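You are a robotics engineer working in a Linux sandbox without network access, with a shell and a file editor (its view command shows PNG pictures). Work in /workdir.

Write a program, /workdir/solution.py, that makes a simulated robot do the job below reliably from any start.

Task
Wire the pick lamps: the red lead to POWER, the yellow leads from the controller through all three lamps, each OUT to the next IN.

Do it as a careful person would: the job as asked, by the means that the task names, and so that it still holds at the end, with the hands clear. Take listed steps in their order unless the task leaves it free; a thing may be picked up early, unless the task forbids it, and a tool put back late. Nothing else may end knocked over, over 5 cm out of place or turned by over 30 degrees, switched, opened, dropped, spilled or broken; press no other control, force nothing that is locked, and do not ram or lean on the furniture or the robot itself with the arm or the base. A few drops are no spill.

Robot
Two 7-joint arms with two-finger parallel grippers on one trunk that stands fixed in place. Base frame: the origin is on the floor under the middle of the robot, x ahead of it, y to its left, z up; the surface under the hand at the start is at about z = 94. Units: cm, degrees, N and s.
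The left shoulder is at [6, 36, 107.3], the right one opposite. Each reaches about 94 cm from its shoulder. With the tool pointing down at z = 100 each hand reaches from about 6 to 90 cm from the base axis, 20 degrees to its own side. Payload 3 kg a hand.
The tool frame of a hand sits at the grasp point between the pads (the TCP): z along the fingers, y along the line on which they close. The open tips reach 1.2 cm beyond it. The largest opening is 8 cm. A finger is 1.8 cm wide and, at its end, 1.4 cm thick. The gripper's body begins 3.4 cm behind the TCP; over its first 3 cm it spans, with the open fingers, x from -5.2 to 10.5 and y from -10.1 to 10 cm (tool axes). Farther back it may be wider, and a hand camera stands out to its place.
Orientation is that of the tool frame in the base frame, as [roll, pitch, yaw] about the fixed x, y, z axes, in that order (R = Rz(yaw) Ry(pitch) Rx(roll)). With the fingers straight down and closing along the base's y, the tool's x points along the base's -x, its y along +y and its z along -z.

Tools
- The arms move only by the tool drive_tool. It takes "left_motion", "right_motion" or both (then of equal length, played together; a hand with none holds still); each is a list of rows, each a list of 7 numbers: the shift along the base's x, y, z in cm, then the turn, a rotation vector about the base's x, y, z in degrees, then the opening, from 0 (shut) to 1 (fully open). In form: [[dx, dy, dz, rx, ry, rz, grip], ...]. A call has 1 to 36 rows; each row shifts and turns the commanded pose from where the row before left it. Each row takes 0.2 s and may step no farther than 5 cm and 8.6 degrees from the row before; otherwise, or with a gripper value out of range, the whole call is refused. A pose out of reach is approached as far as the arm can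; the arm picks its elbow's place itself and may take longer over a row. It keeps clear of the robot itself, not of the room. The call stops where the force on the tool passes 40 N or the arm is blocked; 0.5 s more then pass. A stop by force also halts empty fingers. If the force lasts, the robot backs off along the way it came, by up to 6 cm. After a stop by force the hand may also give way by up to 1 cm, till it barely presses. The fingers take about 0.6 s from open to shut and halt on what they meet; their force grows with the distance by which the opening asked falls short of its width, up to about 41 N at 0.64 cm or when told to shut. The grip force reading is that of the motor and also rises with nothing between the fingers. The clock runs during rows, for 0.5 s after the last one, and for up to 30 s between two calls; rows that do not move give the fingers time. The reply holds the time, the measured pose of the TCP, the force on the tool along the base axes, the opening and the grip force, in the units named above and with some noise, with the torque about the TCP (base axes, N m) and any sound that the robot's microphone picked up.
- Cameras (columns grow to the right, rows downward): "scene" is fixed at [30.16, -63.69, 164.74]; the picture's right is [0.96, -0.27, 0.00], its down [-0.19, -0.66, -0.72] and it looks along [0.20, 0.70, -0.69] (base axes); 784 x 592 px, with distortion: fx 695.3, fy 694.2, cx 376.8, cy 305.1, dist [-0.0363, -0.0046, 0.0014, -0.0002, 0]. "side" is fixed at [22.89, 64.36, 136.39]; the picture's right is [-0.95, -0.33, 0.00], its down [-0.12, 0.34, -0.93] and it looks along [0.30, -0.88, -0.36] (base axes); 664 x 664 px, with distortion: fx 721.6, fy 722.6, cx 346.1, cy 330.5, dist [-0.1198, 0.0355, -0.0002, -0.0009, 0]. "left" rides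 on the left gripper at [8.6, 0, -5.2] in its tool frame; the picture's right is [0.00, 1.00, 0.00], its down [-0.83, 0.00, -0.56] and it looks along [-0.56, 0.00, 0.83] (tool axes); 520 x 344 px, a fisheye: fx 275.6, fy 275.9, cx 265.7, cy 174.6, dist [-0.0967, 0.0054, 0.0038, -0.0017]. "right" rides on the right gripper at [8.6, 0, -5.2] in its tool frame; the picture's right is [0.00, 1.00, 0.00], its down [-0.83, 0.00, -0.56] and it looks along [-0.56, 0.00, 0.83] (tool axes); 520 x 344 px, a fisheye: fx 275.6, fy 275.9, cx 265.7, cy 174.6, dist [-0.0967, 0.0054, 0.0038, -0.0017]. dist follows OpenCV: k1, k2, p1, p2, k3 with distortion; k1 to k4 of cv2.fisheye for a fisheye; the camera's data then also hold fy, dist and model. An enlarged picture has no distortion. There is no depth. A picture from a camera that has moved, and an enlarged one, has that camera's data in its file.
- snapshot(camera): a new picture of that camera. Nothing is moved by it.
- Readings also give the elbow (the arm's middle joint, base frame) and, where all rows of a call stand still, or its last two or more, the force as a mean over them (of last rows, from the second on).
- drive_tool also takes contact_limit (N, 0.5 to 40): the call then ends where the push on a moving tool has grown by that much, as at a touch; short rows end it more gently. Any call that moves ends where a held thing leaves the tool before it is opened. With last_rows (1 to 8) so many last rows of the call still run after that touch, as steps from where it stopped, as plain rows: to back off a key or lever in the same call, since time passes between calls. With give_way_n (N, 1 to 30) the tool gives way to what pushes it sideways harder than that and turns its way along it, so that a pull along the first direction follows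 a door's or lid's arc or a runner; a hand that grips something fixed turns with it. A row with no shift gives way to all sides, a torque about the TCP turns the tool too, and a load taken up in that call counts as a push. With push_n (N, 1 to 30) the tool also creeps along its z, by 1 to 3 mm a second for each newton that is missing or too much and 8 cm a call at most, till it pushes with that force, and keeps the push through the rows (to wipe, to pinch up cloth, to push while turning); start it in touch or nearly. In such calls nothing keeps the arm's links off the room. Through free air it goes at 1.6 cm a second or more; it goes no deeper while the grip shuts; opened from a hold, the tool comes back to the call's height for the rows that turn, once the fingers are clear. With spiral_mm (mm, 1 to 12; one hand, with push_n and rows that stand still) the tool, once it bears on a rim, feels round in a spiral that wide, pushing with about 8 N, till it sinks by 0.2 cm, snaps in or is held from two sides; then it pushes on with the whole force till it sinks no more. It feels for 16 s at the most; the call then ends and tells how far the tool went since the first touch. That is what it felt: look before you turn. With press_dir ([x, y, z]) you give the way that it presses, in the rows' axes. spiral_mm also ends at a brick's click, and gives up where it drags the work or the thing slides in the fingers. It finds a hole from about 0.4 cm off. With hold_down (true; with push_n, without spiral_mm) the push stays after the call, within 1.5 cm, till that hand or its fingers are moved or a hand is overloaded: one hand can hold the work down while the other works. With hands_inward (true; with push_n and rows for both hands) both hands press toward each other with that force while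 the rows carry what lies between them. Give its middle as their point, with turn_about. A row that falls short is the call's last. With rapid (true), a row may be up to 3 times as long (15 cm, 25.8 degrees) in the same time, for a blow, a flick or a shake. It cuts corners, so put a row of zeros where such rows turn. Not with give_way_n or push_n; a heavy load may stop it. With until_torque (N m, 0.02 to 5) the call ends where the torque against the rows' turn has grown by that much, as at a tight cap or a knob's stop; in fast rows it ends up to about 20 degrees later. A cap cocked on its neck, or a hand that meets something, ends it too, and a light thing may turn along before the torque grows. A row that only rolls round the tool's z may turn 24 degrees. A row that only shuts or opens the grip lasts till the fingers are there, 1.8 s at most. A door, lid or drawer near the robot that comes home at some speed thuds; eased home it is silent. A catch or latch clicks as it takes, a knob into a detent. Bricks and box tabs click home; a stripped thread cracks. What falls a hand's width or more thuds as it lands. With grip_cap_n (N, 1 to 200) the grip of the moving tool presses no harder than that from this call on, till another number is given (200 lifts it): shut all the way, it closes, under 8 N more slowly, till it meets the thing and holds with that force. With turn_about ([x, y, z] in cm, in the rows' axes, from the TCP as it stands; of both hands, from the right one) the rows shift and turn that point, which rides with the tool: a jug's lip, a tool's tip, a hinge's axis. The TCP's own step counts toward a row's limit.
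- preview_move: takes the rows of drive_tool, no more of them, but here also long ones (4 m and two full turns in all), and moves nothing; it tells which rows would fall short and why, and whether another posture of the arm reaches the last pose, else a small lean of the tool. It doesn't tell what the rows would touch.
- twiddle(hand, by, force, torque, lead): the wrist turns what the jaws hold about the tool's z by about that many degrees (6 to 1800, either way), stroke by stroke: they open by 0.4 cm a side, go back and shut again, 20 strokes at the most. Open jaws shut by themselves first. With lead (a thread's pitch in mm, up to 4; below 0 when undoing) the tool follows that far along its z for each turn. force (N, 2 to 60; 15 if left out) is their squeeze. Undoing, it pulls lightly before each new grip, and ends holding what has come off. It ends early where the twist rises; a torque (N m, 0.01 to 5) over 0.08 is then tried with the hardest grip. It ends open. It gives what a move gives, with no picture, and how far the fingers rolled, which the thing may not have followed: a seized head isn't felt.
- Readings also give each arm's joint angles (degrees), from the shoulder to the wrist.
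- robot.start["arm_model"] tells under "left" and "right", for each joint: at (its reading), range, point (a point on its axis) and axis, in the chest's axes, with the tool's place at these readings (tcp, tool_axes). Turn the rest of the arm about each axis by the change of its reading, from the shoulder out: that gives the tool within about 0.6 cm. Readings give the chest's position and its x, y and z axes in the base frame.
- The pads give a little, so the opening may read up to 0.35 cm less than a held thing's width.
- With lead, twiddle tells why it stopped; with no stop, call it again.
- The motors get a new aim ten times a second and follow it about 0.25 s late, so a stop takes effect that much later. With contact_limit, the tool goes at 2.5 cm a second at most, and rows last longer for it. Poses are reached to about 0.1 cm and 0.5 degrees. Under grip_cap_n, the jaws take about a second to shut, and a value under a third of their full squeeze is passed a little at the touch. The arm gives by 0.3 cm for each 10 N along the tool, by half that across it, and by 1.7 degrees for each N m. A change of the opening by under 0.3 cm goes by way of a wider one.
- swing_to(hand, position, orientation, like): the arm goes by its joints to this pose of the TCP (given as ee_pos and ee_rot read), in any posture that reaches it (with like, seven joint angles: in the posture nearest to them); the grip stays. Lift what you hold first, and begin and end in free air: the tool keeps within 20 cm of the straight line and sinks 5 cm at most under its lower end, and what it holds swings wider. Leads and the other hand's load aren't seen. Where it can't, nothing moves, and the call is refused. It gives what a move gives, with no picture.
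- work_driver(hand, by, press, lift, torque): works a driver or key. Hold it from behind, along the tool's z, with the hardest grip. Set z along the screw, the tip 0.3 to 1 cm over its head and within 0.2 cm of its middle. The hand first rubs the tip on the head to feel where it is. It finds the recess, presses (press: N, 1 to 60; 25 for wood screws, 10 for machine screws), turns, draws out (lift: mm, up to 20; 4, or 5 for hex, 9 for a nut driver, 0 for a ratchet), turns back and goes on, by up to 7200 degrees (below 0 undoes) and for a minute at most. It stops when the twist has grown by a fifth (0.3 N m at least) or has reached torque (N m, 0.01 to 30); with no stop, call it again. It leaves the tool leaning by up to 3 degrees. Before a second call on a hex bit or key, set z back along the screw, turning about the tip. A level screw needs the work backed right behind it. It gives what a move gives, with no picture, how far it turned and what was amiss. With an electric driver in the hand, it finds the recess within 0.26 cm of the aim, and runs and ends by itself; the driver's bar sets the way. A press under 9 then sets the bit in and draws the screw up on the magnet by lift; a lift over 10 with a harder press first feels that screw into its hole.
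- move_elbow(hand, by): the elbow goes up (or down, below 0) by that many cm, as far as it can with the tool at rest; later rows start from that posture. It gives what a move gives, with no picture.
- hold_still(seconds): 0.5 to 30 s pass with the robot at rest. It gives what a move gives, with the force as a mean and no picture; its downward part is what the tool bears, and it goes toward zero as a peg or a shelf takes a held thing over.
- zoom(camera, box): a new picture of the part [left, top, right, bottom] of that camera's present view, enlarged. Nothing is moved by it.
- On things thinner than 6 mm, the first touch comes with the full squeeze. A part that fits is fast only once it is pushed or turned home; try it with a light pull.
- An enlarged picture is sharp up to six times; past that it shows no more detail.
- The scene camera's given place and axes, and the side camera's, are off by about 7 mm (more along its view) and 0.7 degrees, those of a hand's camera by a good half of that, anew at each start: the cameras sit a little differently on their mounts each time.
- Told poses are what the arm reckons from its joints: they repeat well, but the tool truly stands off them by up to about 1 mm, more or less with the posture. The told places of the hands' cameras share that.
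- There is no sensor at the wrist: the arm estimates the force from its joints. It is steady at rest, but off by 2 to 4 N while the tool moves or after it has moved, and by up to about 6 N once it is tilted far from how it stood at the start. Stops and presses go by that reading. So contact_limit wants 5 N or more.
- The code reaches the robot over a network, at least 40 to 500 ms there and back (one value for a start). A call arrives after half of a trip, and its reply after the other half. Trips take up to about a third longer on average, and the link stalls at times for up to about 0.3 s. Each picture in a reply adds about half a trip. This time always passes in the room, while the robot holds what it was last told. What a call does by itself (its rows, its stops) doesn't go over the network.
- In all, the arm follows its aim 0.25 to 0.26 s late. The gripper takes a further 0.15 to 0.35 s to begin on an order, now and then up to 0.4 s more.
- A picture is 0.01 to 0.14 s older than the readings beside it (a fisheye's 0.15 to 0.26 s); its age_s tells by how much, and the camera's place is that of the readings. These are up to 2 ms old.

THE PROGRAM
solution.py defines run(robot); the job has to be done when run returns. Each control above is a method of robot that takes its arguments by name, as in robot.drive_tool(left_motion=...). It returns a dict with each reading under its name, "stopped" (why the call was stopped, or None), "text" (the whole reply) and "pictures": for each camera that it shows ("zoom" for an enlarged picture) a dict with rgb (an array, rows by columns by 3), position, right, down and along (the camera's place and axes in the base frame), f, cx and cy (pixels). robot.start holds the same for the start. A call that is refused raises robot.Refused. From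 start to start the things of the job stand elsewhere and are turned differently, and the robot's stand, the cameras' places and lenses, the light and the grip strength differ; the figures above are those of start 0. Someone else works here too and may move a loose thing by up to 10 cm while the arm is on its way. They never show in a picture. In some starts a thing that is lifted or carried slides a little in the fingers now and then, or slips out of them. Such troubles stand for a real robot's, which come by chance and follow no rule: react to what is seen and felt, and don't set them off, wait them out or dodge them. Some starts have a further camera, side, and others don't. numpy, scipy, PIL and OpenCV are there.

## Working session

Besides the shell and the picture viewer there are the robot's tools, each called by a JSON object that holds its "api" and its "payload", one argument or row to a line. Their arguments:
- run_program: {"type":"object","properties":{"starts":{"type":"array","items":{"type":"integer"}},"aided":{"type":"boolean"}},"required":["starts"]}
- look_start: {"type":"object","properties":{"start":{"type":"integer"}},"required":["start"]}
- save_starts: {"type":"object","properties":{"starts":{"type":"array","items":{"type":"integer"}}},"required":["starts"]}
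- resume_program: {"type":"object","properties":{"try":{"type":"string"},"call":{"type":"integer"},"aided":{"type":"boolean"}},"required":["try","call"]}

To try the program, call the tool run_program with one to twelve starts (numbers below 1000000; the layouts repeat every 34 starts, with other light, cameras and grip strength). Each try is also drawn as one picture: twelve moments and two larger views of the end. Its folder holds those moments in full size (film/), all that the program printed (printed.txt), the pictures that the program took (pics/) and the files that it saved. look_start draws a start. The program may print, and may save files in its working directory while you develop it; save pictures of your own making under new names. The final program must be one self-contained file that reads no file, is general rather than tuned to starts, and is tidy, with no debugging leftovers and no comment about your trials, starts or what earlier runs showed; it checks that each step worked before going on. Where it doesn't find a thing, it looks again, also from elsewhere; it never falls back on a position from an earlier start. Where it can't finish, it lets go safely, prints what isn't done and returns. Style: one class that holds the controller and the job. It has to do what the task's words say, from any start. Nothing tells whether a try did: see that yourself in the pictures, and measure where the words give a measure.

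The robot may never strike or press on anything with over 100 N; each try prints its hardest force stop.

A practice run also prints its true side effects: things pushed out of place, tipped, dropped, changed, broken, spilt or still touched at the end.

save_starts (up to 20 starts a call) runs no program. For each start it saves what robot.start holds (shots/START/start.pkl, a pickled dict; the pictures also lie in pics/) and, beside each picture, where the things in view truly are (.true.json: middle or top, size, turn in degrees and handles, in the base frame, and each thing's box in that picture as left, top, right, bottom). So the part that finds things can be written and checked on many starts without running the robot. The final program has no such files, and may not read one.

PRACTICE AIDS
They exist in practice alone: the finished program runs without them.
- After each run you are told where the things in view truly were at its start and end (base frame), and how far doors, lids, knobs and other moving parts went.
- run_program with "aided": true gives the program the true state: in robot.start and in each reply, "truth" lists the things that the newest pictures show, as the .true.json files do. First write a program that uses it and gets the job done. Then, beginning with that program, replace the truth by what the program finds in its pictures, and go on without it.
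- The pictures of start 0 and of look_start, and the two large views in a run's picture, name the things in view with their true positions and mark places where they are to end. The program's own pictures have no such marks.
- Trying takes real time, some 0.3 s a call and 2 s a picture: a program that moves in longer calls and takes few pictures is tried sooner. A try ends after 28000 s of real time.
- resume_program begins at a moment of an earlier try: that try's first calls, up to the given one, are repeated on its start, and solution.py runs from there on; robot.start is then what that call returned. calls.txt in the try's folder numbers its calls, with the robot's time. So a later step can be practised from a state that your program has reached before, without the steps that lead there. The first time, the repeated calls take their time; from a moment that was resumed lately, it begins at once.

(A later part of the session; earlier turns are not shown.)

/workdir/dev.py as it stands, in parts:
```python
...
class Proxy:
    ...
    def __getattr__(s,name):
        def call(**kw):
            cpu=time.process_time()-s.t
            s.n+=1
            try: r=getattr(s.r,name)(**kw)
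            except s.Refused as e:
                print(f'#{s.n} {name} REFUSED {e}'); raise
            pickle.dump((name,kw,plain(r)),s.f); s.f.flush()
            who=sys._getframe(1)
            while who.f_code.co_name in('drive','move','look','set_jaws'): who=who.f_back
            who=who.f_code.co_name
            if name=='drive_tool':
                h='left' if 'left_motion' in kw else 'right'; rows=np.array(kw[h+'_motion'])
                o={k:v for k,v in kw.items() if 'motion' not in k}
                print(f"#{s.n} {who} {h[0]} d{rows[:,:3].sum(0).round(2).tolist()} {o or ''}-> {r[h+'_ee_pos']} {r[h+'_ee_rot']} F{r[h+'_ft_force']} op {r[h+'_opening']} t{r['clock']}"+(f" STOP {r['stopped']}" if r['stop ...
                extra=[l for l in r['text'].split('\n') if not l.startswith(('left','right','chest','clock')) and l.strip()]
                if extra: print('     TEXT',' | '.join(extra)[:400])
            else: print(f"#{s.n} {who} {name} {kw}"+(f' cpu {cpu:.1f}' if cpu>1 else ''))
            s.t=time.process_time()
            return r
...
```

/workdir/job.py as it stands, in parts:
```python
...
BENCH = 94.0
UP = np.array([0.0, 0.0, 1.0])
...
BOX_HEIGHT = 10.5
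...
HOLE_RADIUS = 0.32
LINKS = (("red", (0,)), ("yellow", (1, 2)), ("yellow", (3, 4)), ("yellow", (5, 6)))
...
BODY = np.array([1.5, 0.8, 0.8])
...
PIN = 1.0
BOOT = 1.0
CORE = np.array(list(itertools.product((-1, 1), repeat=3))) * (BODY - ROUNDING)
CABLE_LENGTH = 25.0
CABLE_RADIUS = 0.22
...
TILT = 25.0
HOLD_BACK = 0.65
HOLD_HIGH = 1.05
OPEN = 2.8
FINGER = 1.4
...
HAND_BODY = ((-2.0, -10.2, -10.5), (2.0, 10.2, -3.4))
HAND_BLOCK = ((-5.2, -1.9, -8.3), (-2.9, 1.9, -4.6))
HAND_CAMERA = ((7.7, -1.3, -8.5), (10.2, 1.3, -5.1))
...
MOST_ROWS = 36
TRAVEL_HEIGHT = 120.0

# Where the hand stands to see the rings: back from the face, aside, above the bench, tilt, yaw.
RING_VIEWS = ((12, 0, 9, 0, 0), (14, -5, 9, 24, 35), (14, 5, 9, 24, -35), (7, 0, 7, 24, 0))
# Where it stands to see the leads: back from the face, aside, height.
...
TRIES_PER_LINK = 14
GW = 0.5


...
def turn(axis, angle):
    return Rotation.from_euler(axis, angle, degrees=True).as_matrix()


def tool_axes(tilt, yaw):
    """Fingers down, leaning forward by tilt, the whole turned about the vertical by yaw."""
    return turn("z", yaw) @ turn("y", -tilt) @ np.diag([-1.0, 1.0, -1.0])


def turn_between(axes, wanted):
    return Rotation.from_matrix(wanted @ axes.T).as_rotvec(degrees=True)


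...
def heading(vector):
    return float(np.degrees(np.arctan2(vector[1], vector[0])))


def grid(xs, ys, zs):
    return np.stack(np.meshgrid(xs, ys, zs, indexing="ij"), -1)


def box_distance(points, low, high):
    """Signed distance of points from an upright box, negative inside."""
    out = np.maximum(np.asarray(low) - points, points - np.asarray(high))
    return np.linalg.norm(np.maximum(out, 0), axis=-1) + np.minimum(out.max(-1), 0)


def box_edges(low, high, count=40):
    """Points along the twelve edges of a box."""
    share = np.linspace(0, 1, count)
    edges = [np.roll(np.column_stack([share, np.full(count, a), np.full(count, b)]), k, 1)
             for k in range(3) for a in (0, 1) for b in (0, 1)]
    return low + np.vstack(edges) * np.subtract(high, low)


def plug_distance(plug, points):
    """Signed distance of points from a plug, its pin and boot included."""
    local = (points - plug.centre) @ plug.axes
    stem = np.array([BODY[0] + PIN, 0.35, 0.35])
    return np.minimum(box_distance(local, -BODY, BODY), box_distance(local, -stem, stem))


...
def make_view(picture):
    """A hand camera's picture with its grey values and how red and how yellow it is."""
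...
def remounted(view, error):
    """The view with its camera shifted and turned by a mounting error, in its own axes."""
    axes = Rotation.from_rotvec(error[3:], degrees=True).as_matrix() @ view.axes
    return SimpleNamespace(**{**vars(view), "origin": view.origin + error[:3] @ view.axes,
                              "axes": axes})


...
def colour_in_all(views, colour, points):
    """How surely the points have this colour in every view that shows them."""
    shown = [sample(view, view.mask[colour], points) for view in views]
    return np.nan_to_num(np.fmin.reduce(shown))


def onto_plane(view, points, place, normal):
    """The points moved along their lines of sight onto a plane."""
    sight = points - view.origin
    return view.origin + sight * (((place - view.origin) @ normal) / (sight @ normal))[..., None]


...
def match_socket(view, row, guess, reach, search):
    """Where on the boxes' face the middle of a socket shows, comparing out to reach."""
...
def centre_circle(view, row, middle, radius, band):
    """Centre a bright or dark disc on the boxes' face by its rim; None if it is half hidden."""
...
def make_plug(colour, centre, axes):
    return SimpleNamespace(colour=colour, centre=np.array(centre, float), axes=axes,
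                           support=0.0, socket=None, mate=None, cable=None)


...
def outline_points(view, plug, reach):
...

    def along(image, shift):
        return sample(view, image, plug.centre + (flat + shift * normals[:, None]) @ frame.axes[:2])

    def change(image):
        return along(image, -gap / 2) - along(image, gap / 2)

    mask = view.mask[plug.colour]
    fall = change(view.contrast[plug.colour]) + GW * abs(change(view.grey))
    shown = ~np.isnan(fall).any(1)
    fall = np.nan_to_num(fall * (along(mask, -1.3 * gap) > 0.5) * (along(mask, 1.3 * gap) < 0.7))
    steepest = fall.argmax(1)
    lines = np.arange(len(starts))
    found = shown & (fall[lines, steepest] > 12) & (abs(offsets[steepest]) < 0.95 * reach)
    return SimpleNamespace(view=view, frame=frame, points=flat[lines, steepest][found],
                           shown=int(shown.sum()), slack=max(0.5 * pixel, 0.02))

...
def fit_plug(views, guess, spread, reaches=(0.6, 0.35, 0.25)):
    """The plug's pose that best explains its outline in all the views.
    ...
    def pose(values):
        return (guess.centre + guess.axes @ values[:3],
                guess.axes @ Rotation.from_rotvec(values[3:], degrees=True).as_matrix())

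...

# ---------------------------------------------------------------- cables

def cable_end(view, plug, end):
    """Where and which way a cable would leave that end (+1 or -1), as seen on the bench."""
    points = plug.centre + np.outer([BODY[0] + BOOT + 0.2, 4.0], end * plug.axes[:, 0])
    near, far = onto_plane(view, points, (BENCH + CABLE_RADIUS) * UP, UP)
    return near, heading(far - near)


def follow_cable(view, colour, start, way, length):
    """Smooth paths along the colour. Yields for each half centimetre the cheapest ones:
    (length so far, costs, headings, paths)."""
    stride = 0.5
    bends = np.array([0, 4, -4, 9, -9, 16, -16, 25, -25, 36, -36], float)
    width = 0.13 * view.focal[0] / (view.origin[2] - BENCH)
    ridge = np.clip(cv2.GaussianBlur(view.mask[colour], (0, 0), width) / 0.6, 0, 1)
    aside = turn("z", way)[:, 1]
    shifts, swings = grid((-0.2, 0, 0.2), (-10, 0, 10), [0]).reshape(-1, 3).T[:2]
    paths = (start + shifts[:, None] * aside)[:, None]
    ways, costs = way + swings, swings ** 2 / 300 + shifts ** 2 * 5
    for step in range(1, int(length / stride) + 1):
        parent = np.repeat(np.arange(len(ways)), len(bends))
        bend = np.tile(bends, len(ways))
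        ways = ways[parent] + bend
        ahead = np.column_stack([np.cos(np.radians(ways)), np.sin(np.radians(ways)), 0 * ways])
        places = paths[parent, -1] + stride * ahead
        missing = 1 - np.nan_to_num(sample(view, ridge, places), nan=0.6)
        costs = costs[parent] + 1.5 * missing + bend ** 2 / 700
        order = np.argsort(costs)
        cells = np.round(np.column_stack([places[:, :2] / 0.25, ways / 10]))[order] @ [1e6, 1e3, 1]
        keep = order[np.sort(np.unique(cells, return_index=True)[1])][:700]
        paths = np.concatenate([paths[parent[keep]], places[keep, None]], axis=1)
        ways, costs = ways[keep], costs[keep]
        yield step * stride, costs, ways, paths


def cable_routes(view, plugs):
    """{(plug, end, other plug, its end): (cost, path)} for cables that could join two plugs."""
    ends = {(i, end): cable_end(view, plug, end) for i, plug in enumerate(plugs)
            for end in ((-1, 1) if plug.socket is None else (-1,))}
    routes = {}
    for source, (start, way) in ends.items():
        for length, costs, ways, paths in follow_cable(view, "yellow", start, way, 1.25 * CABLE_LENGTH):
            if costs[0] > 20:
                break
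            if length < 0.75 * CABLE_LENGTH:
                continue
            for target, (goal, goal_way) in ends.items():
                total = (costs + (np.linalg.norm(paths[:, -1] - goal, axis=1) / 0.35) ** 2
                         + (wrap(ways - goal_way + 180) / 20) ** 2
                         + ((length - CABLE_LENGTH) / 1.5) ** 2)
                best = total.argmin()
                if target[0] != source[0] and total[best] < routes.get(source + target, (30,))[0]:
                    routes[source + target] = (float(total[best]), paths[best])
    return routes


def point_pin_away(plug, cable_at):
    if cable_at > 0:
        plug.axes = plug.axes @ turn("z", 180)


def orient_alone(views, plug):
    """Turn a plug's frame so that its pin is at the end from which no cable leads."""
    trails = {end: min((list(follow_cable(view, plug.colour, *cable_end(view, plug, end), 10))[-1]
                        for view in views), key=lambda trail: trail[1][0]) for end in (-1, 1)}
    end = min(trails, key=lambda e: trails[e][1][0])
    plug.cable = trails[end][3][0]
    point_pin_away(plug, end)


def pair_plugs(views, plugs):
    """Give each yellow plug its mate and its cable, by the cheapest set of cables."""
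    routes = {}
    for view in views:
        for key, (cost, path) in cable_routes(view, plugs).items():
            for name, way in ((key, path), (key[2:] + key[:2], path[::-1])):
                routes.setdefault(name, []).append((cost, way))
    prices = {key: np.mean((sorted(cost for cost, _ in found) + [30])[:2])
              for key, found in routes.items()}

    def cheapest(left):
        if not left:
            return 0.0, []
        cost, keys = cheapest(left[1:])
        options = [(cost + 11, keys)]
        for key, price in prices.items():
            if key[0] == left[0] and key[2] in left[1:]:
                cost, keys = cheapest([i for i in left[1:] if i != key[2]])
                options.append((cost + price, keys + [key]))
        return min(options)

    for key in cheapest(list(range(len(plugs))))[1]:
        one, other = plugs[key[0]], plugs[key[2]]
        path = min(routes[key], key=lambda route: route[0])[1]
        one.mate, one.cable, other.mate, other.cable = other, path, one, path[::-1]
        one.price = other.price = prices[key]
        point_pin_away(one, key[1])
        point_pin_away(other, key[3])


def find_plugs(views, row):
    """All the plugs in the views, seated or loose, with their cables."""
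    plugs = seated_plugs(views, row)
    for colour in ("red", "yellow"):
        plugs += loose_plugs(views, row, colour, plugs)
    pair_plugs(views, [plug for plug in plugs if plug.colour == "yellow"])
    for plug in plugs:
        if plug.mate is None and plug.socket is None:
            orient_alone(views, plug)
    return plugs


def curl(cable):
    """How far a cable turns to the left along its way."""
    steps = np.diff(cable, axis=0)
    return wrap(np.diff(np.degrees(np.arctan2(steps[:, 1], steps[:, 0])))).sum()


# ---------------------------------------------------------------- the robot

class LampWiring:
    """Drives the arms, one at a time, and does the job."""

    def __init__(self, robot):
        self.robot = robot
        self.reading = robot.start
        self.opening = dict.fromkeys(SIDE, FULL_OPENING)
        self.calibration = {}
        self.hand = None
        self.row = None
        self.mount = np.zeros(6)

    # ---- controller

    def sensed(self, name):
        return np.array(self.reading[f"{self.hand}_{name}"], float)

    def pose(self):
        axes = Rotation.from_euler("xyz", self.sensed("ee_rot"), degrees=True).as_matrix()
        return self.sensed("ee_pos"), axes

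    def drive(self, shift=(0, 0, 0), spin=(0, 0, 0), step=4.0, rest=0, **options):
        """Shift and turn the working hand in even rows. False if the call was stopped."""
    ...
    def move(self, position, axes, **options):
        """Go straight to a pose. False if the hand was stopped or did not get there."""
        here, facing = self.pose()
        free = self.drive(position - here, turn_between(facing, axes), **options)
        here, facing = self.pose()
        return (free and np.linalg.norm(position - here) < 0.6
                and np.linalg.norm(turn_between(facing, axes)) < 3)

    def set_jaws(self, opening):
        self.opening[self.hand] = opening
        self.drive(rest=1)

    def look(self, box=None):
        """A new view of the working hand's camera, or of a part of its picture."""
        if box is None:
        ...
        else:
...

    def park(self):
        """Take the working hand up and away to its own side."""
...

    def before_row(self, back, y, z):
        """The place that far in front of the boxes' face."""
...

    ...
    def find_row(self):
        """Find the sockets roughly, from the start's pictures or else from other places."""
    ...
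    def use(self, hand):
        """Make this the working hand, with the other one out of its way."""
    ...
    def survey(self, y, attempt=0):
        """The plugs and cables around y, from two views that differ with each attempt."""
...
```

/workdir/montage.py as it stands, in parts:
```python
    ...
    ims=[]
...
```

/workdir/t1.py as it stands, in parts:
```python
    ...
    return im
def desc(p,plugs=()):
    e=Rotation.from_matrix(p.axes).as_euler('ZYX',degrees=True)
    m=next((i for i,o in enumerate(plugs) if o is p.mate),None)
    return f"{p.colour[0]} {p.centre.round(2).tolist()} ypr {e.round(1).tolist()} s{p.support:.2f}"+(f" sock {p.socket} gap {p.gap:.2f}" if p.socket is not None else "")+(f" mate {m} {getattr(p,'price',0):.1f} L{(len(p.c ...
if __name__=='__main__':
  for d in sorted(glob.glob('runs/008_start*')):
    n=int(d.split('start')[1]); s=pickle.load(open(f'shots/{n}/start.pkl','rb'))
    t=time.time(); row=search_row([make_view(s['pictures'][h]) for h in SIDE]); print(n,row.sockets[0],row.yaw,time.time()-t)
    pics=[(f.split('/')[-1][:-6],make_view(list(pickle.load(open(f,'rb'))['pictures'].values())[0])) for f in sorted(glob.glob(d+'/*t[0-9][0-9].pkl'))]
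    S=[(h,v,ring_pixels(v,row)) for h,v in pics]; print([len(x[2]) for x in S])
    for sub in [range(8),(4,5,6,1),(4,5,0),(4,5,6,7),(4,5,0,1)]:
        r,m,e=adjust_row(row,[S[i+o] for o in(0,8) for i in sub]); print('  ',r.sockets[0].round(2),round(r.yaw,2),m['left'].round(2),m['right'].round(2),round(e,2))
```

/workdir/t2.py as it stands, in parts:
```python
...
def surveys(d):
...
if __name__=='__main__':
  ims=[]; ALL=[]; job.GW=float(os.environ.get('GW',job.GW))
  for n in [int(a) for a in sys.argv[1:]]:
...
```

View /workdir/v/t3.png

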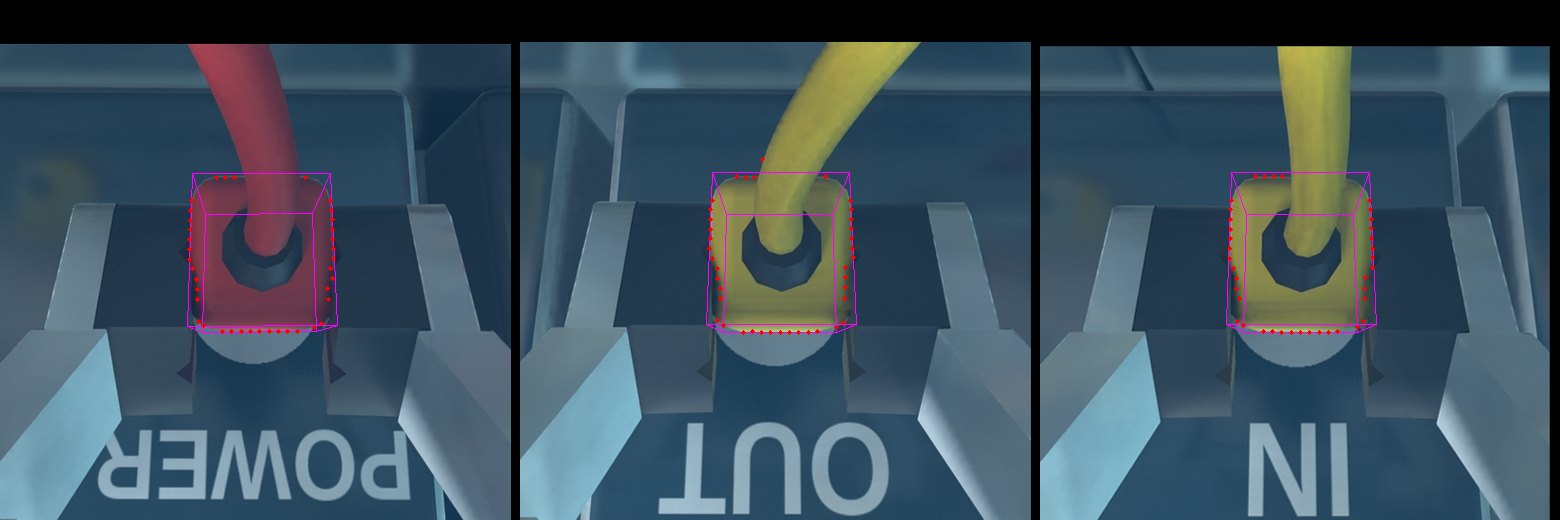

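```bash
cd /workdir && python3 - <<'EOF'
s=open('job.py').read()
s=s.replace("GW = 0.5\n","").replace("GW * abs(","0.5 * abs(")
s=s.replace('''    ridge = np.clip(cv2.GaussianBlur(view.mask[colour], (0, 0), width) / 0.6, 0, 1)
''','''    ridge = np.clip(cv2.GaussianBlur(view.mask[colour], (0, 0), width) / 0.6, 0, 1)
    ridge = np.maximum(ridge, 0.4 * (view.grey > 235))
''')
s=s.replace('''    prices = {key: np.mean((sorted(cost for cost, _ in found) + [30])[:2])
              for key, found in routes.items()}''','''    prices = {key: np.dot((sorted(cost for cost, _ in found) + [30])[:2], (0.75, 0.25))
              for key, found in routes.items()}''')
s=s.replace("CABLE_LENGTH = 25.0","CABLE_LENGTH = 25.5")
s=s.replace('''# ---------------------------------------------------------------- cables
''','''def fit_held_plug(view, expected):
    """The plug between the jaws, seen from behind, wherever it has slid; None if not found."""
    around = np.radians(np.arange(-10, 191, 20))
    arc = np.column_stack([0 * around, np.cos(around), np.sin(around)])

    def boot_shows(plug):
        rear = plug.centre - BODY[0] * plug.axes[:, 0]
        inner, outer = (colour_in_all([view], plug.colour, rear + radius * arc @ plug.axes.T).mean()
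                        for radius in (BOOT_RADIUS - 0.08, BOOT_RADIUS + 0.1))
        return outer - inner

    best, best_score = None, 0.0
    for pitch, rise in itertools.product((0, -9, 9, -20, 20), (0, -0.4, 0.3, -0.8)):
        guess = make_plug(expected.colour, expected.centre + rise * expected.axes[:, 2],
                          expected.axes @ turn("y", pitch))
        plug = fit_plug([view], guess, (0.8, 0.3, 0.8, 1.0, 20.0, 1.5), (0.4, 0.25, 0.12))
        plug.boot = boot_shows(plug)
        if plug.support > 0.4 and plug.boot > 0.5 and plug.support + plug.boot > best_score + 0.05:
            best, best_score = plug, plug.support + plug.boot
    return best


# ---------------------------------------------------------------- cables
''')
s=s.replace("BOOT = 1.0\n","BOOT = 1.0\nBOOT_RADIUS = 0.46\n")
s=s.replace('''

# ---------------------------------------------------------------- the robot
''','''

# ---------------------------------------------------------------- grasps

def finger_points(opening):
    """Points through both fingers, in tool axes."""
    tip = grid(np.linspace(-0.9, 0.9, 5), np.linspace(0, FINGER, 5), (1.2, 0.6, 0.0, -0.6))
    root = grid((-1.0, 0.0, 1.0), np.linspace(0, 2.6, 5), (-1.5, -2.4, -3.3))
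    one = np.vstack([tip.reshape(-1, 3), root.reshape(-1, 3)]) + [0, opening / 2, 0]
    return np.vstack([one, one * [1, -1, 1]])


def room_at_boxes(row, position, axes, opening):
    """How far the hand stays from the face and the top of the boxes."""
    points = position + np.vstack([HAND_EDGES, finger_points(opening)]) @ axes.T
    before = (row.sockets[0] - points) @ row.inward
    above = points[:, 2] - BENCH - BOX_HEIGHT
    return float(np.where((before > 0) & (above > 0), np.hypot(before, above),
                          np.maximum(before, above)).min())


def plan_grasp(plug, others, views, row):
    """The hold on a plug that keeps the hand clearest of the boxes, other plugs and cables."""
    others = [other for other in others if np.linalg.norm(other.centre - plug.centre) < 16]
    pitch = np.degrees(np.arcsin(plug.axes[2, 0]))
    way = heading(plug.axes[:, 0])
    along = turn("z", way)[:, 0]
    around = plug.centre + grid(*2 * [np.arange(-5, 5.1, 0.2)], np.arange(-0.5, 4, 0.25)).reshape(-1, 3)
    coloured = np.maximum(*(colour_in_all(views, colour, around) for colour in ("red", "yellow"))) > 0.6
    cables = around[coloured]
    for known in others + [plug]:
        cables = cables[plug_distance(known, cables) > 0.4]
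    options = []
    for swing, back, high in itertools.product((0, -8, 8, -16, 16, -25, 25), (0, -0.3, 0.35), (0, 0.2)):
        axes = tool_axes(TILT + np.clip(pitch, -8, 8), way + swing)
        middle = plug.centre - (HOLD_BACK + back) * along + (HOLD_HIGH + high) * UP
        cost = (swing / 14) ** 2 + (back / 0.35) ** 2 + 4 * high + (max(abs(way + swing) - 45, 0) / 20) ** 2
        cost += 60 * max(0.6 - room_at_boxes(row, middle, axes, OPEN), 0)
        hand = middle + HAND_EDGES @ axes.T
        cost += sum(20 * max(0.3 - plug_distance(other, hand).min(), 0) for other in others)
        for opening, aside in itertools.product((OPEN, 2.2, 3.4, 4.2), (0, -0.2, 0.2, -0.45, 0.45)):
            position = middle + aside * axes[:, 1]
            fingers = position + finger_points(opening) @ axes.T
            swept = fingers + np.arange(4)[:, None, None] * UP
            total = cost + 0.5 * abs(opening - OPEN) + (aside / 0.4) ** 2
            total += 25 * max(0.35 - plug_distance(plug, fingers).min(), 0) ** 1.5 / 0.35 ** 0.5
            total += sum(20 * max(0.2 - plug_distance(other, swept).min(), 0) for other in others)
            local = abs((cables - position) @ axes - [0, 0, -0.9])
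            caught = (local < [1.0, opening / 2 + FINGER, 2.2]).all(1) & (local[:, 1] > 0.5)
            total += min(0.08 * caught.sum(), 6)
            options.append(SimpleNamespace(cost=total, position=position, axes=axes, opening=opening,
                                           ahead=HOLD_BACK + back, below=HOLD_HIGH + high,
                                           tilt=TILT + np.clip(pitch, -8, 8) - pitch))
    return min(options, key=lambda option: option.cost)


# ---------------------------------------------------------------- the robot
''')
s=s.replace('''def plug_distance(plug, points):''','''HAND_EDGES = np.vstack([box_edges(*part) for part in (HAND_BODY, HAND_BLOCK, HAND_CAMERA)])


def plug_distance(plug, points):''')
s=s.replace("def box_edges(low, high, count=40):","def box_edges(low, high, count=24):")
s=s.replace("        self.mount = np.zeros(6)\n\n    # ---- controller","        self.mount = np.zeros(6)\n        self.held = None\n        self.handled = 0\n\n    # ---- controller")
s+='''
    # ---- handling one plug

    def holding(self):
        return abs(self.sensed("opening") - 2 * BODY[1]) < 0.3

    def held_plug(self):
        """The held plug in the base frame."""
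        position, axes = self.pose()
        return make_plug(self.held.colour, position + axes @ self.held.centre, axes @ self.held.axes)

    def pose_for(self, centre, plug_axes):
        """The hand's pose that gives the held plug this pose."""
        axes = plug_axes @ self.held.axes.T
        return centre - axes @ self.held.centre, axes

    def carry(self, centre, **options):
        """Bring the held plug there, its pin square to the boxes."""
        return self.move(*self.pose_for(centre, self.row.axes), **options) and self.holding()

    def look_at_held(self):
        """Measure how the plug sits in the jaws. Gives the view, or None if it is not seen."""
        view = self.look(JAWS_BOX)
        plug = fit_held_plug(view, self.held_plug())
        if plug is None:
            return None
        position, axes = self.pose()
        self.held = make_plug(plug.colour, (plug.centre - position) @ axes, axes.T @ plug.axes)
        return view

    def let_go(self, opening=OPEN):
        """Open the jaws and draw the hand up off the plug."""
        self.set_jaws(opening)
        self.held = None
        self.drive(7 * UP - 0.7 * self.row.inward, step=2.5)

    def put_down(self):
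        """Lay the held plug on the bench, a little way out from the boxes."""
        if self.holding():
            y = self.held_plug().centre[1]
            self.carry(self.before_row(9, y, BENCH + BODY[2] + 2), step=2.0)
            self.carry(self.before_row(9, y, BENCH + BODY[2] + 0.1), step=0.5, contact_limit=7)
        self.let_go()

    def take(self, plug, others, views):
        """Close the jaws on a plug, after a last look at it from just above."""
        grasp = plan_grasp(plug, others, views, self.row)
        self.opening[self.hand] = grasp.opening
        if not self.move(grasp.position + HOVER * UP, grasp.axes, rest=2):
            return self.failed("the hand could not get above the plug")
        view = self.look()
        plug = fit_plug([view], plug, (0.6, 0.6, 0.08, 3.0, 3.0, 8.0))
        if plug.support < 0.45:
            return self.failed("the plug is no longer where it was seen")
        grasp = plan_grasp(plug, others, views + [view], self.row)
        self.opening[self.hand] = grasp.opening
        self.move(grasp.position + 2.5 * UP, grasp.axes, step=2.0)
        self.move(grasp.position, grasp.axes, step=0.5, contact_limit=8)
        if abs(self.sensed("ee_pos")[2] - grasp.position[2]) > 0.35:
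            self.let_go(grasp.opening)
            return self.failed("the fingers came down on something")
        self.set_jaws(0.0)
        if not self.holding():
            self.let_go(grasp.opening)
            return self.failed("the jaws did not close on a plug")
        level = tool_axes(grasp.tilt, 0).T
        self.held = make_plug(plug.colour, level @ [grasp.ahead, 0, -grasp.below], level)
        return True

    def find_hole(self, socket):
        """Hold the plug low before the socket, and see both in one picture. Gives the hole."""
        row = self.row
        for low, back in ((1.05, 2.2), (1.3, 3.0), (1.3, 4.5)):
            stance = row.sockets[socket] - (BODY[0] + PIN + back) * row.inward - low * UP
            if not self.carry(stance, step=1.5, rest=2):
                return None
            view = self.look_at_held()
            if view is None:
                continue
            hole = match_socket(view, row, row.sockets[socket], 1.5 * HOLE_RADIUS, 0.5)
            if hole is not None:
                hole = centre_circle(view, row, hole, HOLE_RADIUS, 0.13)
            if hole is not None and np.linalg.norm(turn_between(self.held_plug().axes, row.axes)) < 5:
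                return hole
        return None

    def push_home(self, home):
        """Push the plug in until it goes no further. True if it is then seen to be home."""
        inward = self.row.inward
        short = (home - self.held_plug().centre) @ inward
        self.drive((short + 0.8) * inward, step=0.15, contact_limit=16)
        for force in (22, 28):
            before = (home - self.held_plug().centre) @ inward
            if before > 0.7 * PIN:
                return False
            self.drive(1.0 * inward, step=0.15, contact_limit=force)
            if before - (home - self.held_plug().centre) @ inward < 0.12:
                break
        if not self.holding() or self.look_at_held() is None:
            return False
        return np.linalg.norm(home - self.held_plug().centre) < 0.35

    def plug_in(self, socket):
        """Carry the held plug to a socket, seat it there and let go."""
        row = self.row
        high = row.sockets[socket][2] + 2
        before = row.sockets[socket] - (BODY[0] + PIN + 2.2) * row.inward
        if self.drive((high - self.held_plug().centre[2]) * UP, step=1.5):
            self.carry(np.r_[before[:2], high], step=2.5)
        for _ in range(4):
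            if not self.holding():
                self.let_go()
                return self.failed("the plug slipped out of the fingers")
            hole = self.find_hole(socket)
            if hole is None:
                break
            home = hole - BODY[0] * row.inward
            if room_at_boxes(row, *self.pose_for(home, row.axes), 2 * BODY[1]) < 0.1:
                break
            if self.carry(home - (PIN + 0.5) * row.inward, step=0.7) and self.push_home(home):
                self.let_go()
                return True
            self.failed("the plug did not go home")
            self.drive(-2.0 * row.inward, step=0.7)
        self.put_down()
        return self.failed("the plug could not be aimed as it was held")

    # ---- the job

    @staticmethod
    def failed(reason):
        print(f"Trying again: {reason}.")
        return False

    def next_plug(self, plugs, colour, sockets):
        """(plug, socket) for the next end of this link, or None if none is to be seen."""
        seated = {plug.socket: plug for plug in plugs if plug.socket in sockets}
        loose = [plug for plug in plugs if plug.colour == colour and plug.socket is None]
        empty = [socket for socket in sockets if socket not in seated]
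        if len(sockets) == 1:
            return (loose[0], empty[0]) if loose else None
        if seated:
            mate = next(iter(seated.values())).mate
            return (mate, empty[0]) if mate is not None and mate.socket is None else None
        free = [plug for plug in loose if plug.mate is not None and plug.mate.socket is None]
        if not free:
            return None
        plug = max(free, key=lambda p: (round(p.centre[1] + p.mate.centre[1], 3), curl(p.cable)))
        return plug, sockets[0]

    def wire(self, colour, sockets):
        """Work on one link until it is seen to be whole. False if that does not come about."""
        y = self.row.sockets[list(sockets), 1].mean()
        setbacks = 0
        for _ in range(TRIES_PER_LINK):
            if not self.use("left" if y > 0 else "right"):
                return False
            views = self.survey(y, setbacks)
            plugs = find_plugs(views, self.row)
            if set(sockets) <= {plug.socket for plug in plugs}:
                return True
            choice = self.next_plug(plugs, colour, sockets)
            if choice is None:
                setbacks += 1
                continue
            plug, socket = choice
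            self.handled += 1
            if not (self.take(plug, [other for other in plugs if other is not plug], views)
                    and self.plug_in(socket)):
                setbacks += 1
        return False

    def do_job(self):
        if not self.find_row():
            print("Not done: the sockets were not found.")
            return
        whole = [self.wire(*link) for link in LINKS]
        self.park()
        print(whole)


def run(robot):
    LampWiring(robot).do_job()
'''
s=s.replace("TRAVEL_HEIGHT = 120.0\n","TRAVEL_HEIGHT = 120.0\nHOVER = 6.5\nJAWS_BOX = [195, 204, 335, 344]\n")
open('job.py','w').write(s)

s=open('dev.py').read()
s=s.replace("while who.f_code.co_name in('drive','move','look','set_jaws')","while who.f_code.co_name in('drive','move','look','set_jaws','carry')")
s+='''
def desc(p,plugs=()):
    import job
    e=job.Rotation.from_matrix(p.axes).as_euler('ZYX',degrees=True)
    m=next((i for i,o in enumerate(plugs) if o is p.mate),None)
    return f"{p.colour[0]} {p.centre.round(2).tolist()} ypr {e.round(1).tolist()} s{p.support:.2f}"+(f" sock {p.socket} gap {p.gap:.2f}" if p.socket is not None else "")+(f" mate {m} ${getattr(p,'price',0):.1f}" if m is not None else "")+(f" boot {p.boot:.2f}" if hasattr(p,'boot') else '')
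def spy(hook=None):
    import job
    if hasattr(job,'_spied'): return
    job._spied=True
    def wrapf(owner,name,show):
        f=getattr(owner,name)
        def g(*a,**k):
            r=f(*a,**k); show(r,*a,**k)
            if hook: hook(name,r,a,sys._getframe(1).f_code.co_name)
            return r
        setattr(owner,name,g)
    def plugs(r,*a):
        for i,p in enumerate(r): print('     P',i,desc(p,r))
    wrapf(job,'find_plugs',plugs)
    wrapf(job,'adjust_row',lambda r,*a:print('     ROW',r[0].sockets[0].round(2),round(r[0].yaw,2),r[1].round(2),round(r[2],2)))
    wrapf(job,'fit_held_plug',lambda r,v,e:print('     HELD',None if r is None else desc(r)+f' vs expected {((r.centre-e.centre)@e.axes).round(2).tolist()}'))
    wrapf(job,'plan_grasp',lambda r,p,*a,**k:print('     GRASP',desc(p),f'-> cost {r.cost:.1f} yaw {job.heading(r.axes[:,1])-90:.0f} open {r.opening} ahead {r.ahead:.2f} below {r.below:.2f}'))
    wrapf(job.LampWiring,'find_hole',lambda r,s,k:print('     HOLE',k,None if r is None else (r-s.row.sockets[k]).round(2).tolist()))
    wrapf(job.LampWiring,'push_home',lambda r,s,h:print('     HOME',r,(h-s.held_plug().centre).round(2).tolist()))
'''
open('dev.py','w').write(s)
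s=open('t2.py').read().replace("; job.GW=float(os.environ.get('GW',job.GW))",""); open('t2.py','w').write(s)
EOF
cat > solution.py <<'EOF'
import sys
sys.path.insert(0,'/workdir')
import dev, job
def run(robot):
    dev.spy(); dev.run(robot,job.run)
EOF
cat > t6.py <<'EOF'
from t2 import *
for n in (1,14,2):
  for hand,row,mount,pics in surveys(f'runs/011_start{n}'):
    views=[remounted(make_view(p),mount) for p in pics]; P=find_plugs(views,row)
    for p in P:
        if abs(p.centre[1]-(views[0].origin[1]+views[1].origin[1])/2)>16: continue
        t=time.time(); r=plan_grasp(p,[o for o in P if o is not p],views,row)
        print(n,desc(p)[:52],f'-> cost {r.cost:.1f} yaw {job.heading(r.axes[:,1])-90:.0f} open {r.opening} ahead {r.ahead:.2f} below {r.below:.2f} t {time.time()-t:.1f}')
EOF
python3 t6.py
```

```text
1 y [58.85, -17.83, 94.87] ypr [-11.3, -0.4, -1.7] s0. -> cost 5.8 yaw -3 open 2.8 ahead 1.00 below 1.05 t 0.5
1 y [52.67, -11.46, 94.83] ypr [16.7, 0.1, -2.0] s0.78 -> cost 4.3 yaw 17 open 2.8 ahead 0.65 below 1.05 t 0.7
1 y [57.46, -25.66, 94.8] ypr [-10.5, -0.0, 1.5] s0.70 -> cost 5.9 yaw -11 open 2.8 ahead 1.00 below 1.05 t 0.5
1 r [56.45, 15.97, 94.81] ypr [2.5, 0.0, 1.7] s0.82 -> cost 13.4 yaw 3 open 2.2 ahead 0.65 below 1.05 t 0.5
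1 y [50.31, -3.67, 94.8] ypr [16.9, -0.7, -4.2] s0.96 -> cost 6.0 yaw 17 open 2.8 ahead 0.65 below 1.05 t 0.5
1 y [56.84, 12.72, 94.8] ypr [-1.3, -0.0, 0.2] s0.87 -> cost 13.3 yaw -1 open 2.2 ahead 0.65 below 1.05 t 0.5
1 y [56.66, 4.74, 94.8] ypr [-0.0, 0.0, 1.7] s0.68 -> cost 4.0 yaw -0 open 2.8 ahead 0.65 below 1.05 t 0.6
14 y [54.09, -25.2, 94.8] ypr [-43.1, 0.3, 2.2] s0.89 -> cost 7.6 yaw -27 open 3.4 ahead 0.65 below 1.05 t 0.5
14 y [48.49, -30.83, 94.8] ypr [-45.2, -0.2, -0.8] s0.8 -> cost 6.0 yaw -45 open 2.8 ahead 0.65 below 1.05 t 0.5
14 y [55.29, -16.48, 94.8] ypr [23.0, -0.0, -0.6] s0.71 -> cost 4.7 yaw 23 open 2.8 ahead 1.00 below 1.05 t 0.6
14 r [48.73, 10.47, 94.84] ypr [-4.6, -0.5, -3.2] s0.88 -> cost 1.4 yaw -5 open 2.8 ahead 0.65 below 1.05 t 0.5
14 y [50.76, 5.93, 94.82] ypr [-19.5, -0.4, -1.2] s0.82 -> cost 4.2 yaw -19 open 2.8 ahead 0.65 below 1.05 t 0.7
14 y [51.84, -9.14, 94.8] ypr [24.4, -0.6, -2.1] s0.80 -> cost 6.0 yaw 24 open 2.8 ahead 0.65 below 1.05 t 0.7
14 y [48.9, -1.82, 94.81] ypr [-15.5, 0.2, 1.7] s0.71 -> cost 5.7 yaw -15 open 2.8 ahead 0.65 below 1.05 t 0.8
2 y [48.85, -6.39, 94.78] ypr [-3.7, 0.1, 1.0] s0.86 -> cost 4.4 yaw -4 open 3.4 ahead 0.65 below 1.05 t 0.8
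2 y [55.79, -5.97, 94.78] ypr [-21.5, 0.3, 1.6] s0.85 -> cost 6.3 yaw -13 open 2.8 ahead 0.65 below 1.05 t 0.6
2 y [52.59, -13.31, 94.77] ypr [-23.6, -0.0, -0.3] s0. -> cost 6.0 yaw -24 open 2.8 ahead 0.65 below 1.05 t 0.6
2 r [50.02, 20.79, 94.79] ypr [2.2, -0.1, 0.4] s0.86 -> cost 6.8 yaw 2 open 2.2 ahead 0.65 below 1.05 t 0.5
2 y [50.41, 16.84, 94.79] ypr [-17.6, -0.0, 0.9] s0.86 -> cost 5.6 yaw -18 open 3.4 ahead 0.65 below 1.05 t 0.7
2 y [49.48, 1.33, 94.78] ypr [-5.3, -0.1, -0.3] s0.82 -> cost 6.0 yaw -5 open 2.8 ahead 0.65 below 1.05 t 1.0
2 y [48.02, 9.19, 94.79] ypr [-19.0, -0.0, -0.1] s0.82 -> cost 3.7 yaw -11 open 2.8 ahead 0.65 below 1.05 t 0.8
```

```bash
cd /workdir && python3 - <<'EOF'
s=open('job.py').read()
s=s.replace('''                    routes[source + target] = (float(total[best]), paths[best])
''','''                    routes[source + target] = (float(total[best]), paths[best])
''')
s=s.replace('''def point_pin_away(plug, cable_at):''','''def cable_in_space(view, path, first, last=None):
    """A cable that was traced as if on the bench, with its ends raised to their plugs."""
    floor = BENCH + CABLE_RADIUS
    lengths = np.r_[0, np.cumsum(np.linalg.norm(np.diff(path, axis=0), axis=1))]
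    heights = np.full(len(path), floor)
    for plug, run in ((first, lengths), (last, lengths[-1] - lengths)):
        if plug is not None:
            rise = plug.centre[2] - floor
            heights += rise * (1 + np.cos(np.pi * np.minimum(run / (4 + 2 * rise), 1))) / 2
    return onto_plane(view, path, heights[:, None] * UP, UP)


def point_pin_away(plug, cable_at):''')
old=s[s.index('def orient_alone'):s.index('def pair_plugs')]
new='''def orient_alone(views, plug):
    """Turn a plug's frame so that its pin is at the end from which no cable leads."""
    trails = []
    for view, end in itertools.product(views, cable_ends(plug)):
        *_, (_, costs, _, paths) = follow_cable(view, plug.colour, *cable_end(view, plug, end), 12)
        trails.append((costs[0], end, cable_in_space(view, paths[0], plug)))
    _, end, plug.cable = min(trails, key=lambda trail: trail[0])
    point_pin_away(plug, end)


'''
s=s.replace(old,new)
s=s.replace('''def cable_end(view, plug, end):''','''def cable_ends(plug):
    """The ends of a plug at which its cable may be."""
    return (-1, 1) if plug.socket is None else (-1,)


def cable_end(view, plug, end):''')
s=s.replace('''    ends = {(i, end): cable_end(view, plug, end) for i, plug in enumerate(plugs)
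            for end in ((-1, 1) if plug.socket is None else (-1,))}''','''    ends = {(i, end): cable_end(view, plug, end)
            for i, plug in enumerate(plugs) for end in cable_ends(plug)}''')
s=s.replace('''        for key, (cost, path) in cable_routes(view, plugs).items():
''','''        for key, (cost, path) in cable_routes(view, plugs).items():
            path = cable_in_space(view, path, plugs[key[0]], plugs[key[2]])
''')
s=s.replace('''        if plug.mate is None and plug.socket is None:
            orient_alone''','''        if plug.mate is None:
            orient_alone''')
old=s[s.index("    around = plug.centre + grid(*2 * [np.arange(-5"):s.index("    options = []\n    for swing")]
new='''    cables = np.vstack([plug.cable[6:]] + [other.cable for other in others if other is not plug.mate])
    others = [other for other in others if np.linalg.norm(other.centre - plug.centre) < 16]
'''
s=s.replace(old,new)
s=s.replace('''    others = [other for other in others if np.linalg.norm(other.centre - plug.centre) < 16]
    pitch =''','''    pitch =''')
old=s[s.index("            local = abs((cables - position)"):s.index("            options.append(SimpleNamespace(cost=total")]
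new='''            reach = np.array([0.9, opening / 2 + FINGER, 1.2])
            sunk = box_distance((cables - position) @ axes, -reach - [0, 0, 2.2], reach)
            total += min(2 * np.maximum(CABLE_RADIUS + 0.1 - sunk, 0).sum(), 6)
'''
s=s.replace(old,new)
s=s.replace("def plan_grasp(plug, others, views, row):","def plan_grasp(plug, others, row):")
s=s.replace("plan_grasp(plug, others, views, self.row)","plan_grasp(plug, others, self.row)").replace("plan_grasp(plug, others, views + [view], self.row)","plan_grasp(plug, others, self.row)")
s=s.replace('''        view = self.look()
        plug = fit_plug([view], plug, (0.6, 0.6, 0.08, 3.0, 3.0, 8.0))
        if plug.support < 0.45:
            return self.failed("the plug is no longer where it was seen")
''','''        seen = fit_plug([self.look()], plug, (0.6, 0.6, 0.08, 3.0, 3.0, 8.0))
        if seen.support < 0.45:
            return self.failed("the plug is no longer where it was seen")
        plug.centre, plug.axes, plug.support = seen.centre, seen.axes, seen.support
''')
s=s.replace("def take(self, plug, others, views):","def take(self, plug, others):").replace("if other is not plug], views)","if other is not plug])")
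open('job.py','w').write(s)
EOF
sed -i 's/,views,row)$/,row)/' t6.py; python3 t6.py
```

```text
1 y [58.85, -17.83, 94.87] ypr [-11.3, -0.4, -1.7] s0. -> cost 0.0 yaw -11 open 2.8 ahead 0.65 below 1.05 t 0.5
1 y [52.67, -11.46, 94.83] ypr [16.7, 0.1, -2.0] s0.78 -> cost 0.0 yaw 17 open 2.8 ahead 0.65 below 1.05 t 0.6
1 y [57.46, -25.66, 94.8] ypr [-10.5, -0.0, 1.5] s0.70 -> cost 0.0 yaw -11 open 2.8 ahead 0.65 below 1.05 t 0.5
1 r [56.45, 15.97, 94.81] ypr [2.5, 0.0, 1.7] s0.82 -> cost 7.4 yaw 3 open 2.2 ahead 0.65 below 1.05 t 0.5
1 y [50.31, -3.67, 94.8] ypr [16.9, -0.7, -4.2] s0.96 -> cost 0.0 yaw 17 open 2.8 ahead 0.65 below 1.05 t 0.5
1 y [56.84, 12.72, 94.8] ypr [-1.3, -0.0, 0.2] s0.87 -> cost 7.3 yaw -1 open 2.2 ahead 0.65 below 1.05 t 0.5
1 y [56.66, 4.74, 94.8] ypr [-0.0, 0.0, 1.7] s0.68 -> cost 0.0 yaw -0 open 2.8 ahead 0.65 below 1.05 t 0.6
14 y [54.09, -25.2, 94.8] ypr [-43.1, 0.3, 2.2] s0.89 -> cost 1.6 yaw -27 open 3.4 ahead 0.65 below 1.05 t 0.5
14 y [48.49, -30.83, 94.8] ypr [-45.2, -0.2, -0.8] s0.8 -> cost 0.0 yaw -45 open 2.8 ahead 0.65 below 1.05 t 0.5
14 y [55.29, -16.48, 94.8] ypr [23.0, -0.0, -0.6] s0.71 -> cost 0.3 yaw 15 open 2.8 ahead 0.65 below 1.05 t 0.6
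14 r [48.73, 10.47, 94.84] ypr [-4.6, -0.5, -3.2] s0.88 -> cost 0.0 yaw -5 open 2.8 ahead 0.65 below 1.05 t 0.5
14 y [50.76, 5.93, 94.82] ypr [-19.5, -0.4, -1.2] s0.82 -> cost 0.0 yaw -19 open 2.8 ahead 0.65 below 1.05 t 0.6
14 y [51.84, -9.14, 94.8] ypr [24.4, -0.6, -2.1] s0.80 -> cost 0.0 yaw 24 open 2.8 ahead 0.65 below 1.05 t 0.6
14 y [48.9, -1.82, 94.81] ypr [-15.5, 0.2, 1.7] s0.71 -> cost 0.0 yaw -15 open 2.8 ahead 0.65 below 1.05 t 0.8
2 y [48.85, -6.39, 94.78] ypr [-3.7, 0.1, 1.0] s0.86 -> cost 0.0 yaw -4 open 2.8 ahead 0.65 below 1.05 t 0.8
2 y [55.79, -5.97, 94.78] ypr [-21.5, 0.3, 1.6] s0.85 -> cost 0.3 yaw -13 open 2.8 ahead 0.65 below 1.05 t 0.6
2 y [52.59, -13.31, 94.77] ypr [-23.6, -0.0, -0.3] s0. -> cost 0.0 yaw -24 open 2.8 ahead 0.65 below 1.05 t 0.6
2 r [50.02, 20.79, 94.79] ypr [2.2, -0.1, 0.4] s0.86 -> cost 0.8 yaw 2 open 2.2 ahead 0.65 below 1.05 t 0.5
2 y [50.41, 16.84, 94.79] ypr [-17.6, -0.0, 0.9] s0.86 -> cost 0.2 yaw -18 open 2.8 ahead 0.65 below 1.05 t 0.6
2 y [49.48, 1.33, 94.78] ypr [-5.3, -0.1, -0.3] s0.82 -> cost 0.0 yaw -5 open 2.8 ahead 0.65 below 1.05 t 0.9
2 y [48.02, 9.19, 94.79] ypr [-19.0, -0.0, -0.1] s0.82 -> cost 0.0 yaw -19 open 2.8 ahead 0.65 below 1.05 t 0.8
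```

{"api": "run_program", "payload": {
  "starts": [0,1]
}}

```text
start 0: the program ran to its end; ended at 344 s after 178 calls; force stops 0; side effects: none; picture: runs/012_start0/film.png
truly, at the start (base frame, cm): red lead middle [51.9, 15.7, 94.4]; red plug middle [58.0, 10.9, 94.8], turned -86.0 degrees; yellow lead middle [47.0, 1.8, 94.3]; yellow plug middle [55.4, 5.6, 94.8], turned -91.0 degrees; yellow plug middle [55.3, -2.4, 94.8], turned -91.0 degrees; yellow lead middle [44.9, -12.1, 94.3]; yellow plug middle [53.6, -9.1, 94.8], turned -97.0 degrees; yellow plug middle [52.7, -17.1, 94.8], turned -97.0 degrees; yellow lead middle [44.2, -23.7, 94.3]; yellow plug middle [53.5, -23.2, 94.8], turned -112.0 degrees; yellow plug middle [50.5, -30.6, 94.8], turned -112.0 degrees; terminal power switch middle [68.0, -44.0, 115.8], turned to 30.0 degrees (shut -30.0, open 30.0); dish lid middle [81.0, -25.8, 111.6], turned -90.0 degrees; pumpkin slice middle [80.8, -25.6, 108.5], turned -90.0 degrees; next order key middle [68.4, -52.5, 116.2], slid to -0.0 (shut 0.0, open 0.3); long dish middle [81.0, -25.6, 108.7], turned -90.0 degrees
truly, at the end (base frame, cm): red lead middle [54.1, 14.7, 95.1]; red plug middle [62.8, 11.2, 97.6], turned -90.0 degrees; yellow lead middle [54.5, 1.4, 96.6]; yellow plug middle [62.8, 4.8, 97.6], turned -90.0 degrees; yellow plug middle [62.8, -2.1, 97.6], turned -90.0 degrees; yellow lead middle [54.5, -11.9, 96.4]; yellow plug middle [62.8, -8.5, 97.6], turned -90.0 degrees; yellow plug middle [62.8, -15.4, 97.6], turned -90.0 degrees; yellow lead middle [54.5, -25.3, 96.5]; yellow plug middle [62.8, -21.8, 97.6], turned -90.0 degrees; yellow plug middle [62.8, -28.7, 97.6], turned -90.0 degrees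; terminal power switch middle [68.0, -44.0, 115.8], turned to 30.0 degrees (shut -30.0, open 30.0); next order key middle [68.4, -52.5, 116.2], slid to -0.0 (shut 0.0, open 0.3); cancel key middle [68.4, -59.0, 116.2], slid to -0.0 (shut 0.0, open 0.3)
truly, parts that move: terminal power switch turns from -30 (shut) to 30 (open) degrees: 30 at the start, 30 to 30 on the way, 30 at the end; next order key slides from 0 (shut) to 3 (open) mm: -0 at the start, -0 to -0 on the way, -0 at the end; cancel key slides from 0 (shut) to 3 (open) mm: -0 at the start, -0 to -0 on the way, -0 at the end; top tool drawer unit drawer slides from 0 (shut) to 480 (open) mm: 0 at the start, 0 to 0 on the way, 0 at the end; second tool drawer unit drawer slides from 0 (shut) to 480 (open) mm: 0 at the start, 0 to 0 on the way, 0 at the end

start 1: the program ran to its end; ended at 381 s after 231 calls; force stops 1, the hardest at 40 N; side effects: none; picture: runs/012_start1/film.png
truly, at the start (base frame, cm): red lead middle [51.4, 21.1, 94.4]; red plug middle [56.6, 15.9, 94.8], turned -88.0 degrees; yellow lead middle [48.6, 8.9, 94.3]; yellow plug middle [57.0, 12.7, 94.8], turned -91.0 degrees; yellow plug middle [56.8, 4.7, 94.8], turned -91.0 degrees; yellow lead middle [43.6, -9.9, 94.3]; yellow plug middle [50.4, -3.7, 94.8], turned -73.0 degrees; yellow plug middle [52.7, -11.4, 94.8], turned -73.0 degrees; yellow lead middle [50.0, -20.2, 94.3]; yellow plug middle [58.9, -17.8, 94.8], turned -101.0 degrees; yellow plug middle [57.4, -25.6, 94.8], turned -101.0 degrees; terminal power switch middle [68.0, -39.0, 115.8], turned to 30.0 degrees (shut -30.0, open 30.0); next order key middle [68.5, -47.5, 116.2], slid to -0.0 (shut 0.0, open 0.3); cancel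 key middle [68.5, -54.0, 116.2], slid to -0.0 (shut 0.0, open 0.3); dish lid middle [81.0, -20.8, 111.6], turned -90.0 degrees; pumpkin slice middle [80.8, -20.6, 108.5], turned -90.0 degrees
truly, at the end (base frame, cm): red lead middle [54.1, 19.7, 95.1]; red plug middle [62.8, 16.2, 97.6], turned -90.0 degrees; yellow lead middle [54.5, 6.3, 96.6]; yellow plug middle [62.8, 9.8, 97.6], turned -90.0 degrees; yellow plug middle [62.8, 2.9, 97.6], turned -90.0 degrees; yellow lead middle [54.5, -6.9, 96.6]; yellow plug middle [62.8, -3.5, 97.6], turned -90.0 degrees; yellow plug middle [62.8, -10.4, 97.6], turned -90.0 degrees; yellow lead middle [54.5, -20.2, 96.6]; yellow plug middle [62.8, -16.8, 97.6], turned -91.0 degrees; yellow plug middle [62.8, -23.7, 97.6], turned -90.0 degrees; terminal power switch middle [68.0, -39.0, 115.8], turned to 30.0 degrees (shut -30.0, open 30.0); next order key middle [68.5, -47.5, 116.2], slid to -0.0 (shut 0.0, open 0.3)
truly, parts that move: terminal power switch turns from -30 (shut) to 30 (open) degrees: 30 at the start, 30 to 30 on the way, 30 at the end; next order key slides from 0 (shut) to 3 (open) mm: -0 at the start, -0 to -0 on the way, -0 at the end; cancel key slides from 0 (shut) to 3 (open) mm: -0 at the start, -0 to -0 on the way, -0 at the end; top tool drawer unit drawer slides from 0 (shut) to 480 (open) mm: 0 at the start, 0 to 0 on the way, 0 at the end; second tool drawer unit drawer slides from 0 (shut) to 480 (open) mm: 0 at the start, 0 to 0 on the way, 0 at the end
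```

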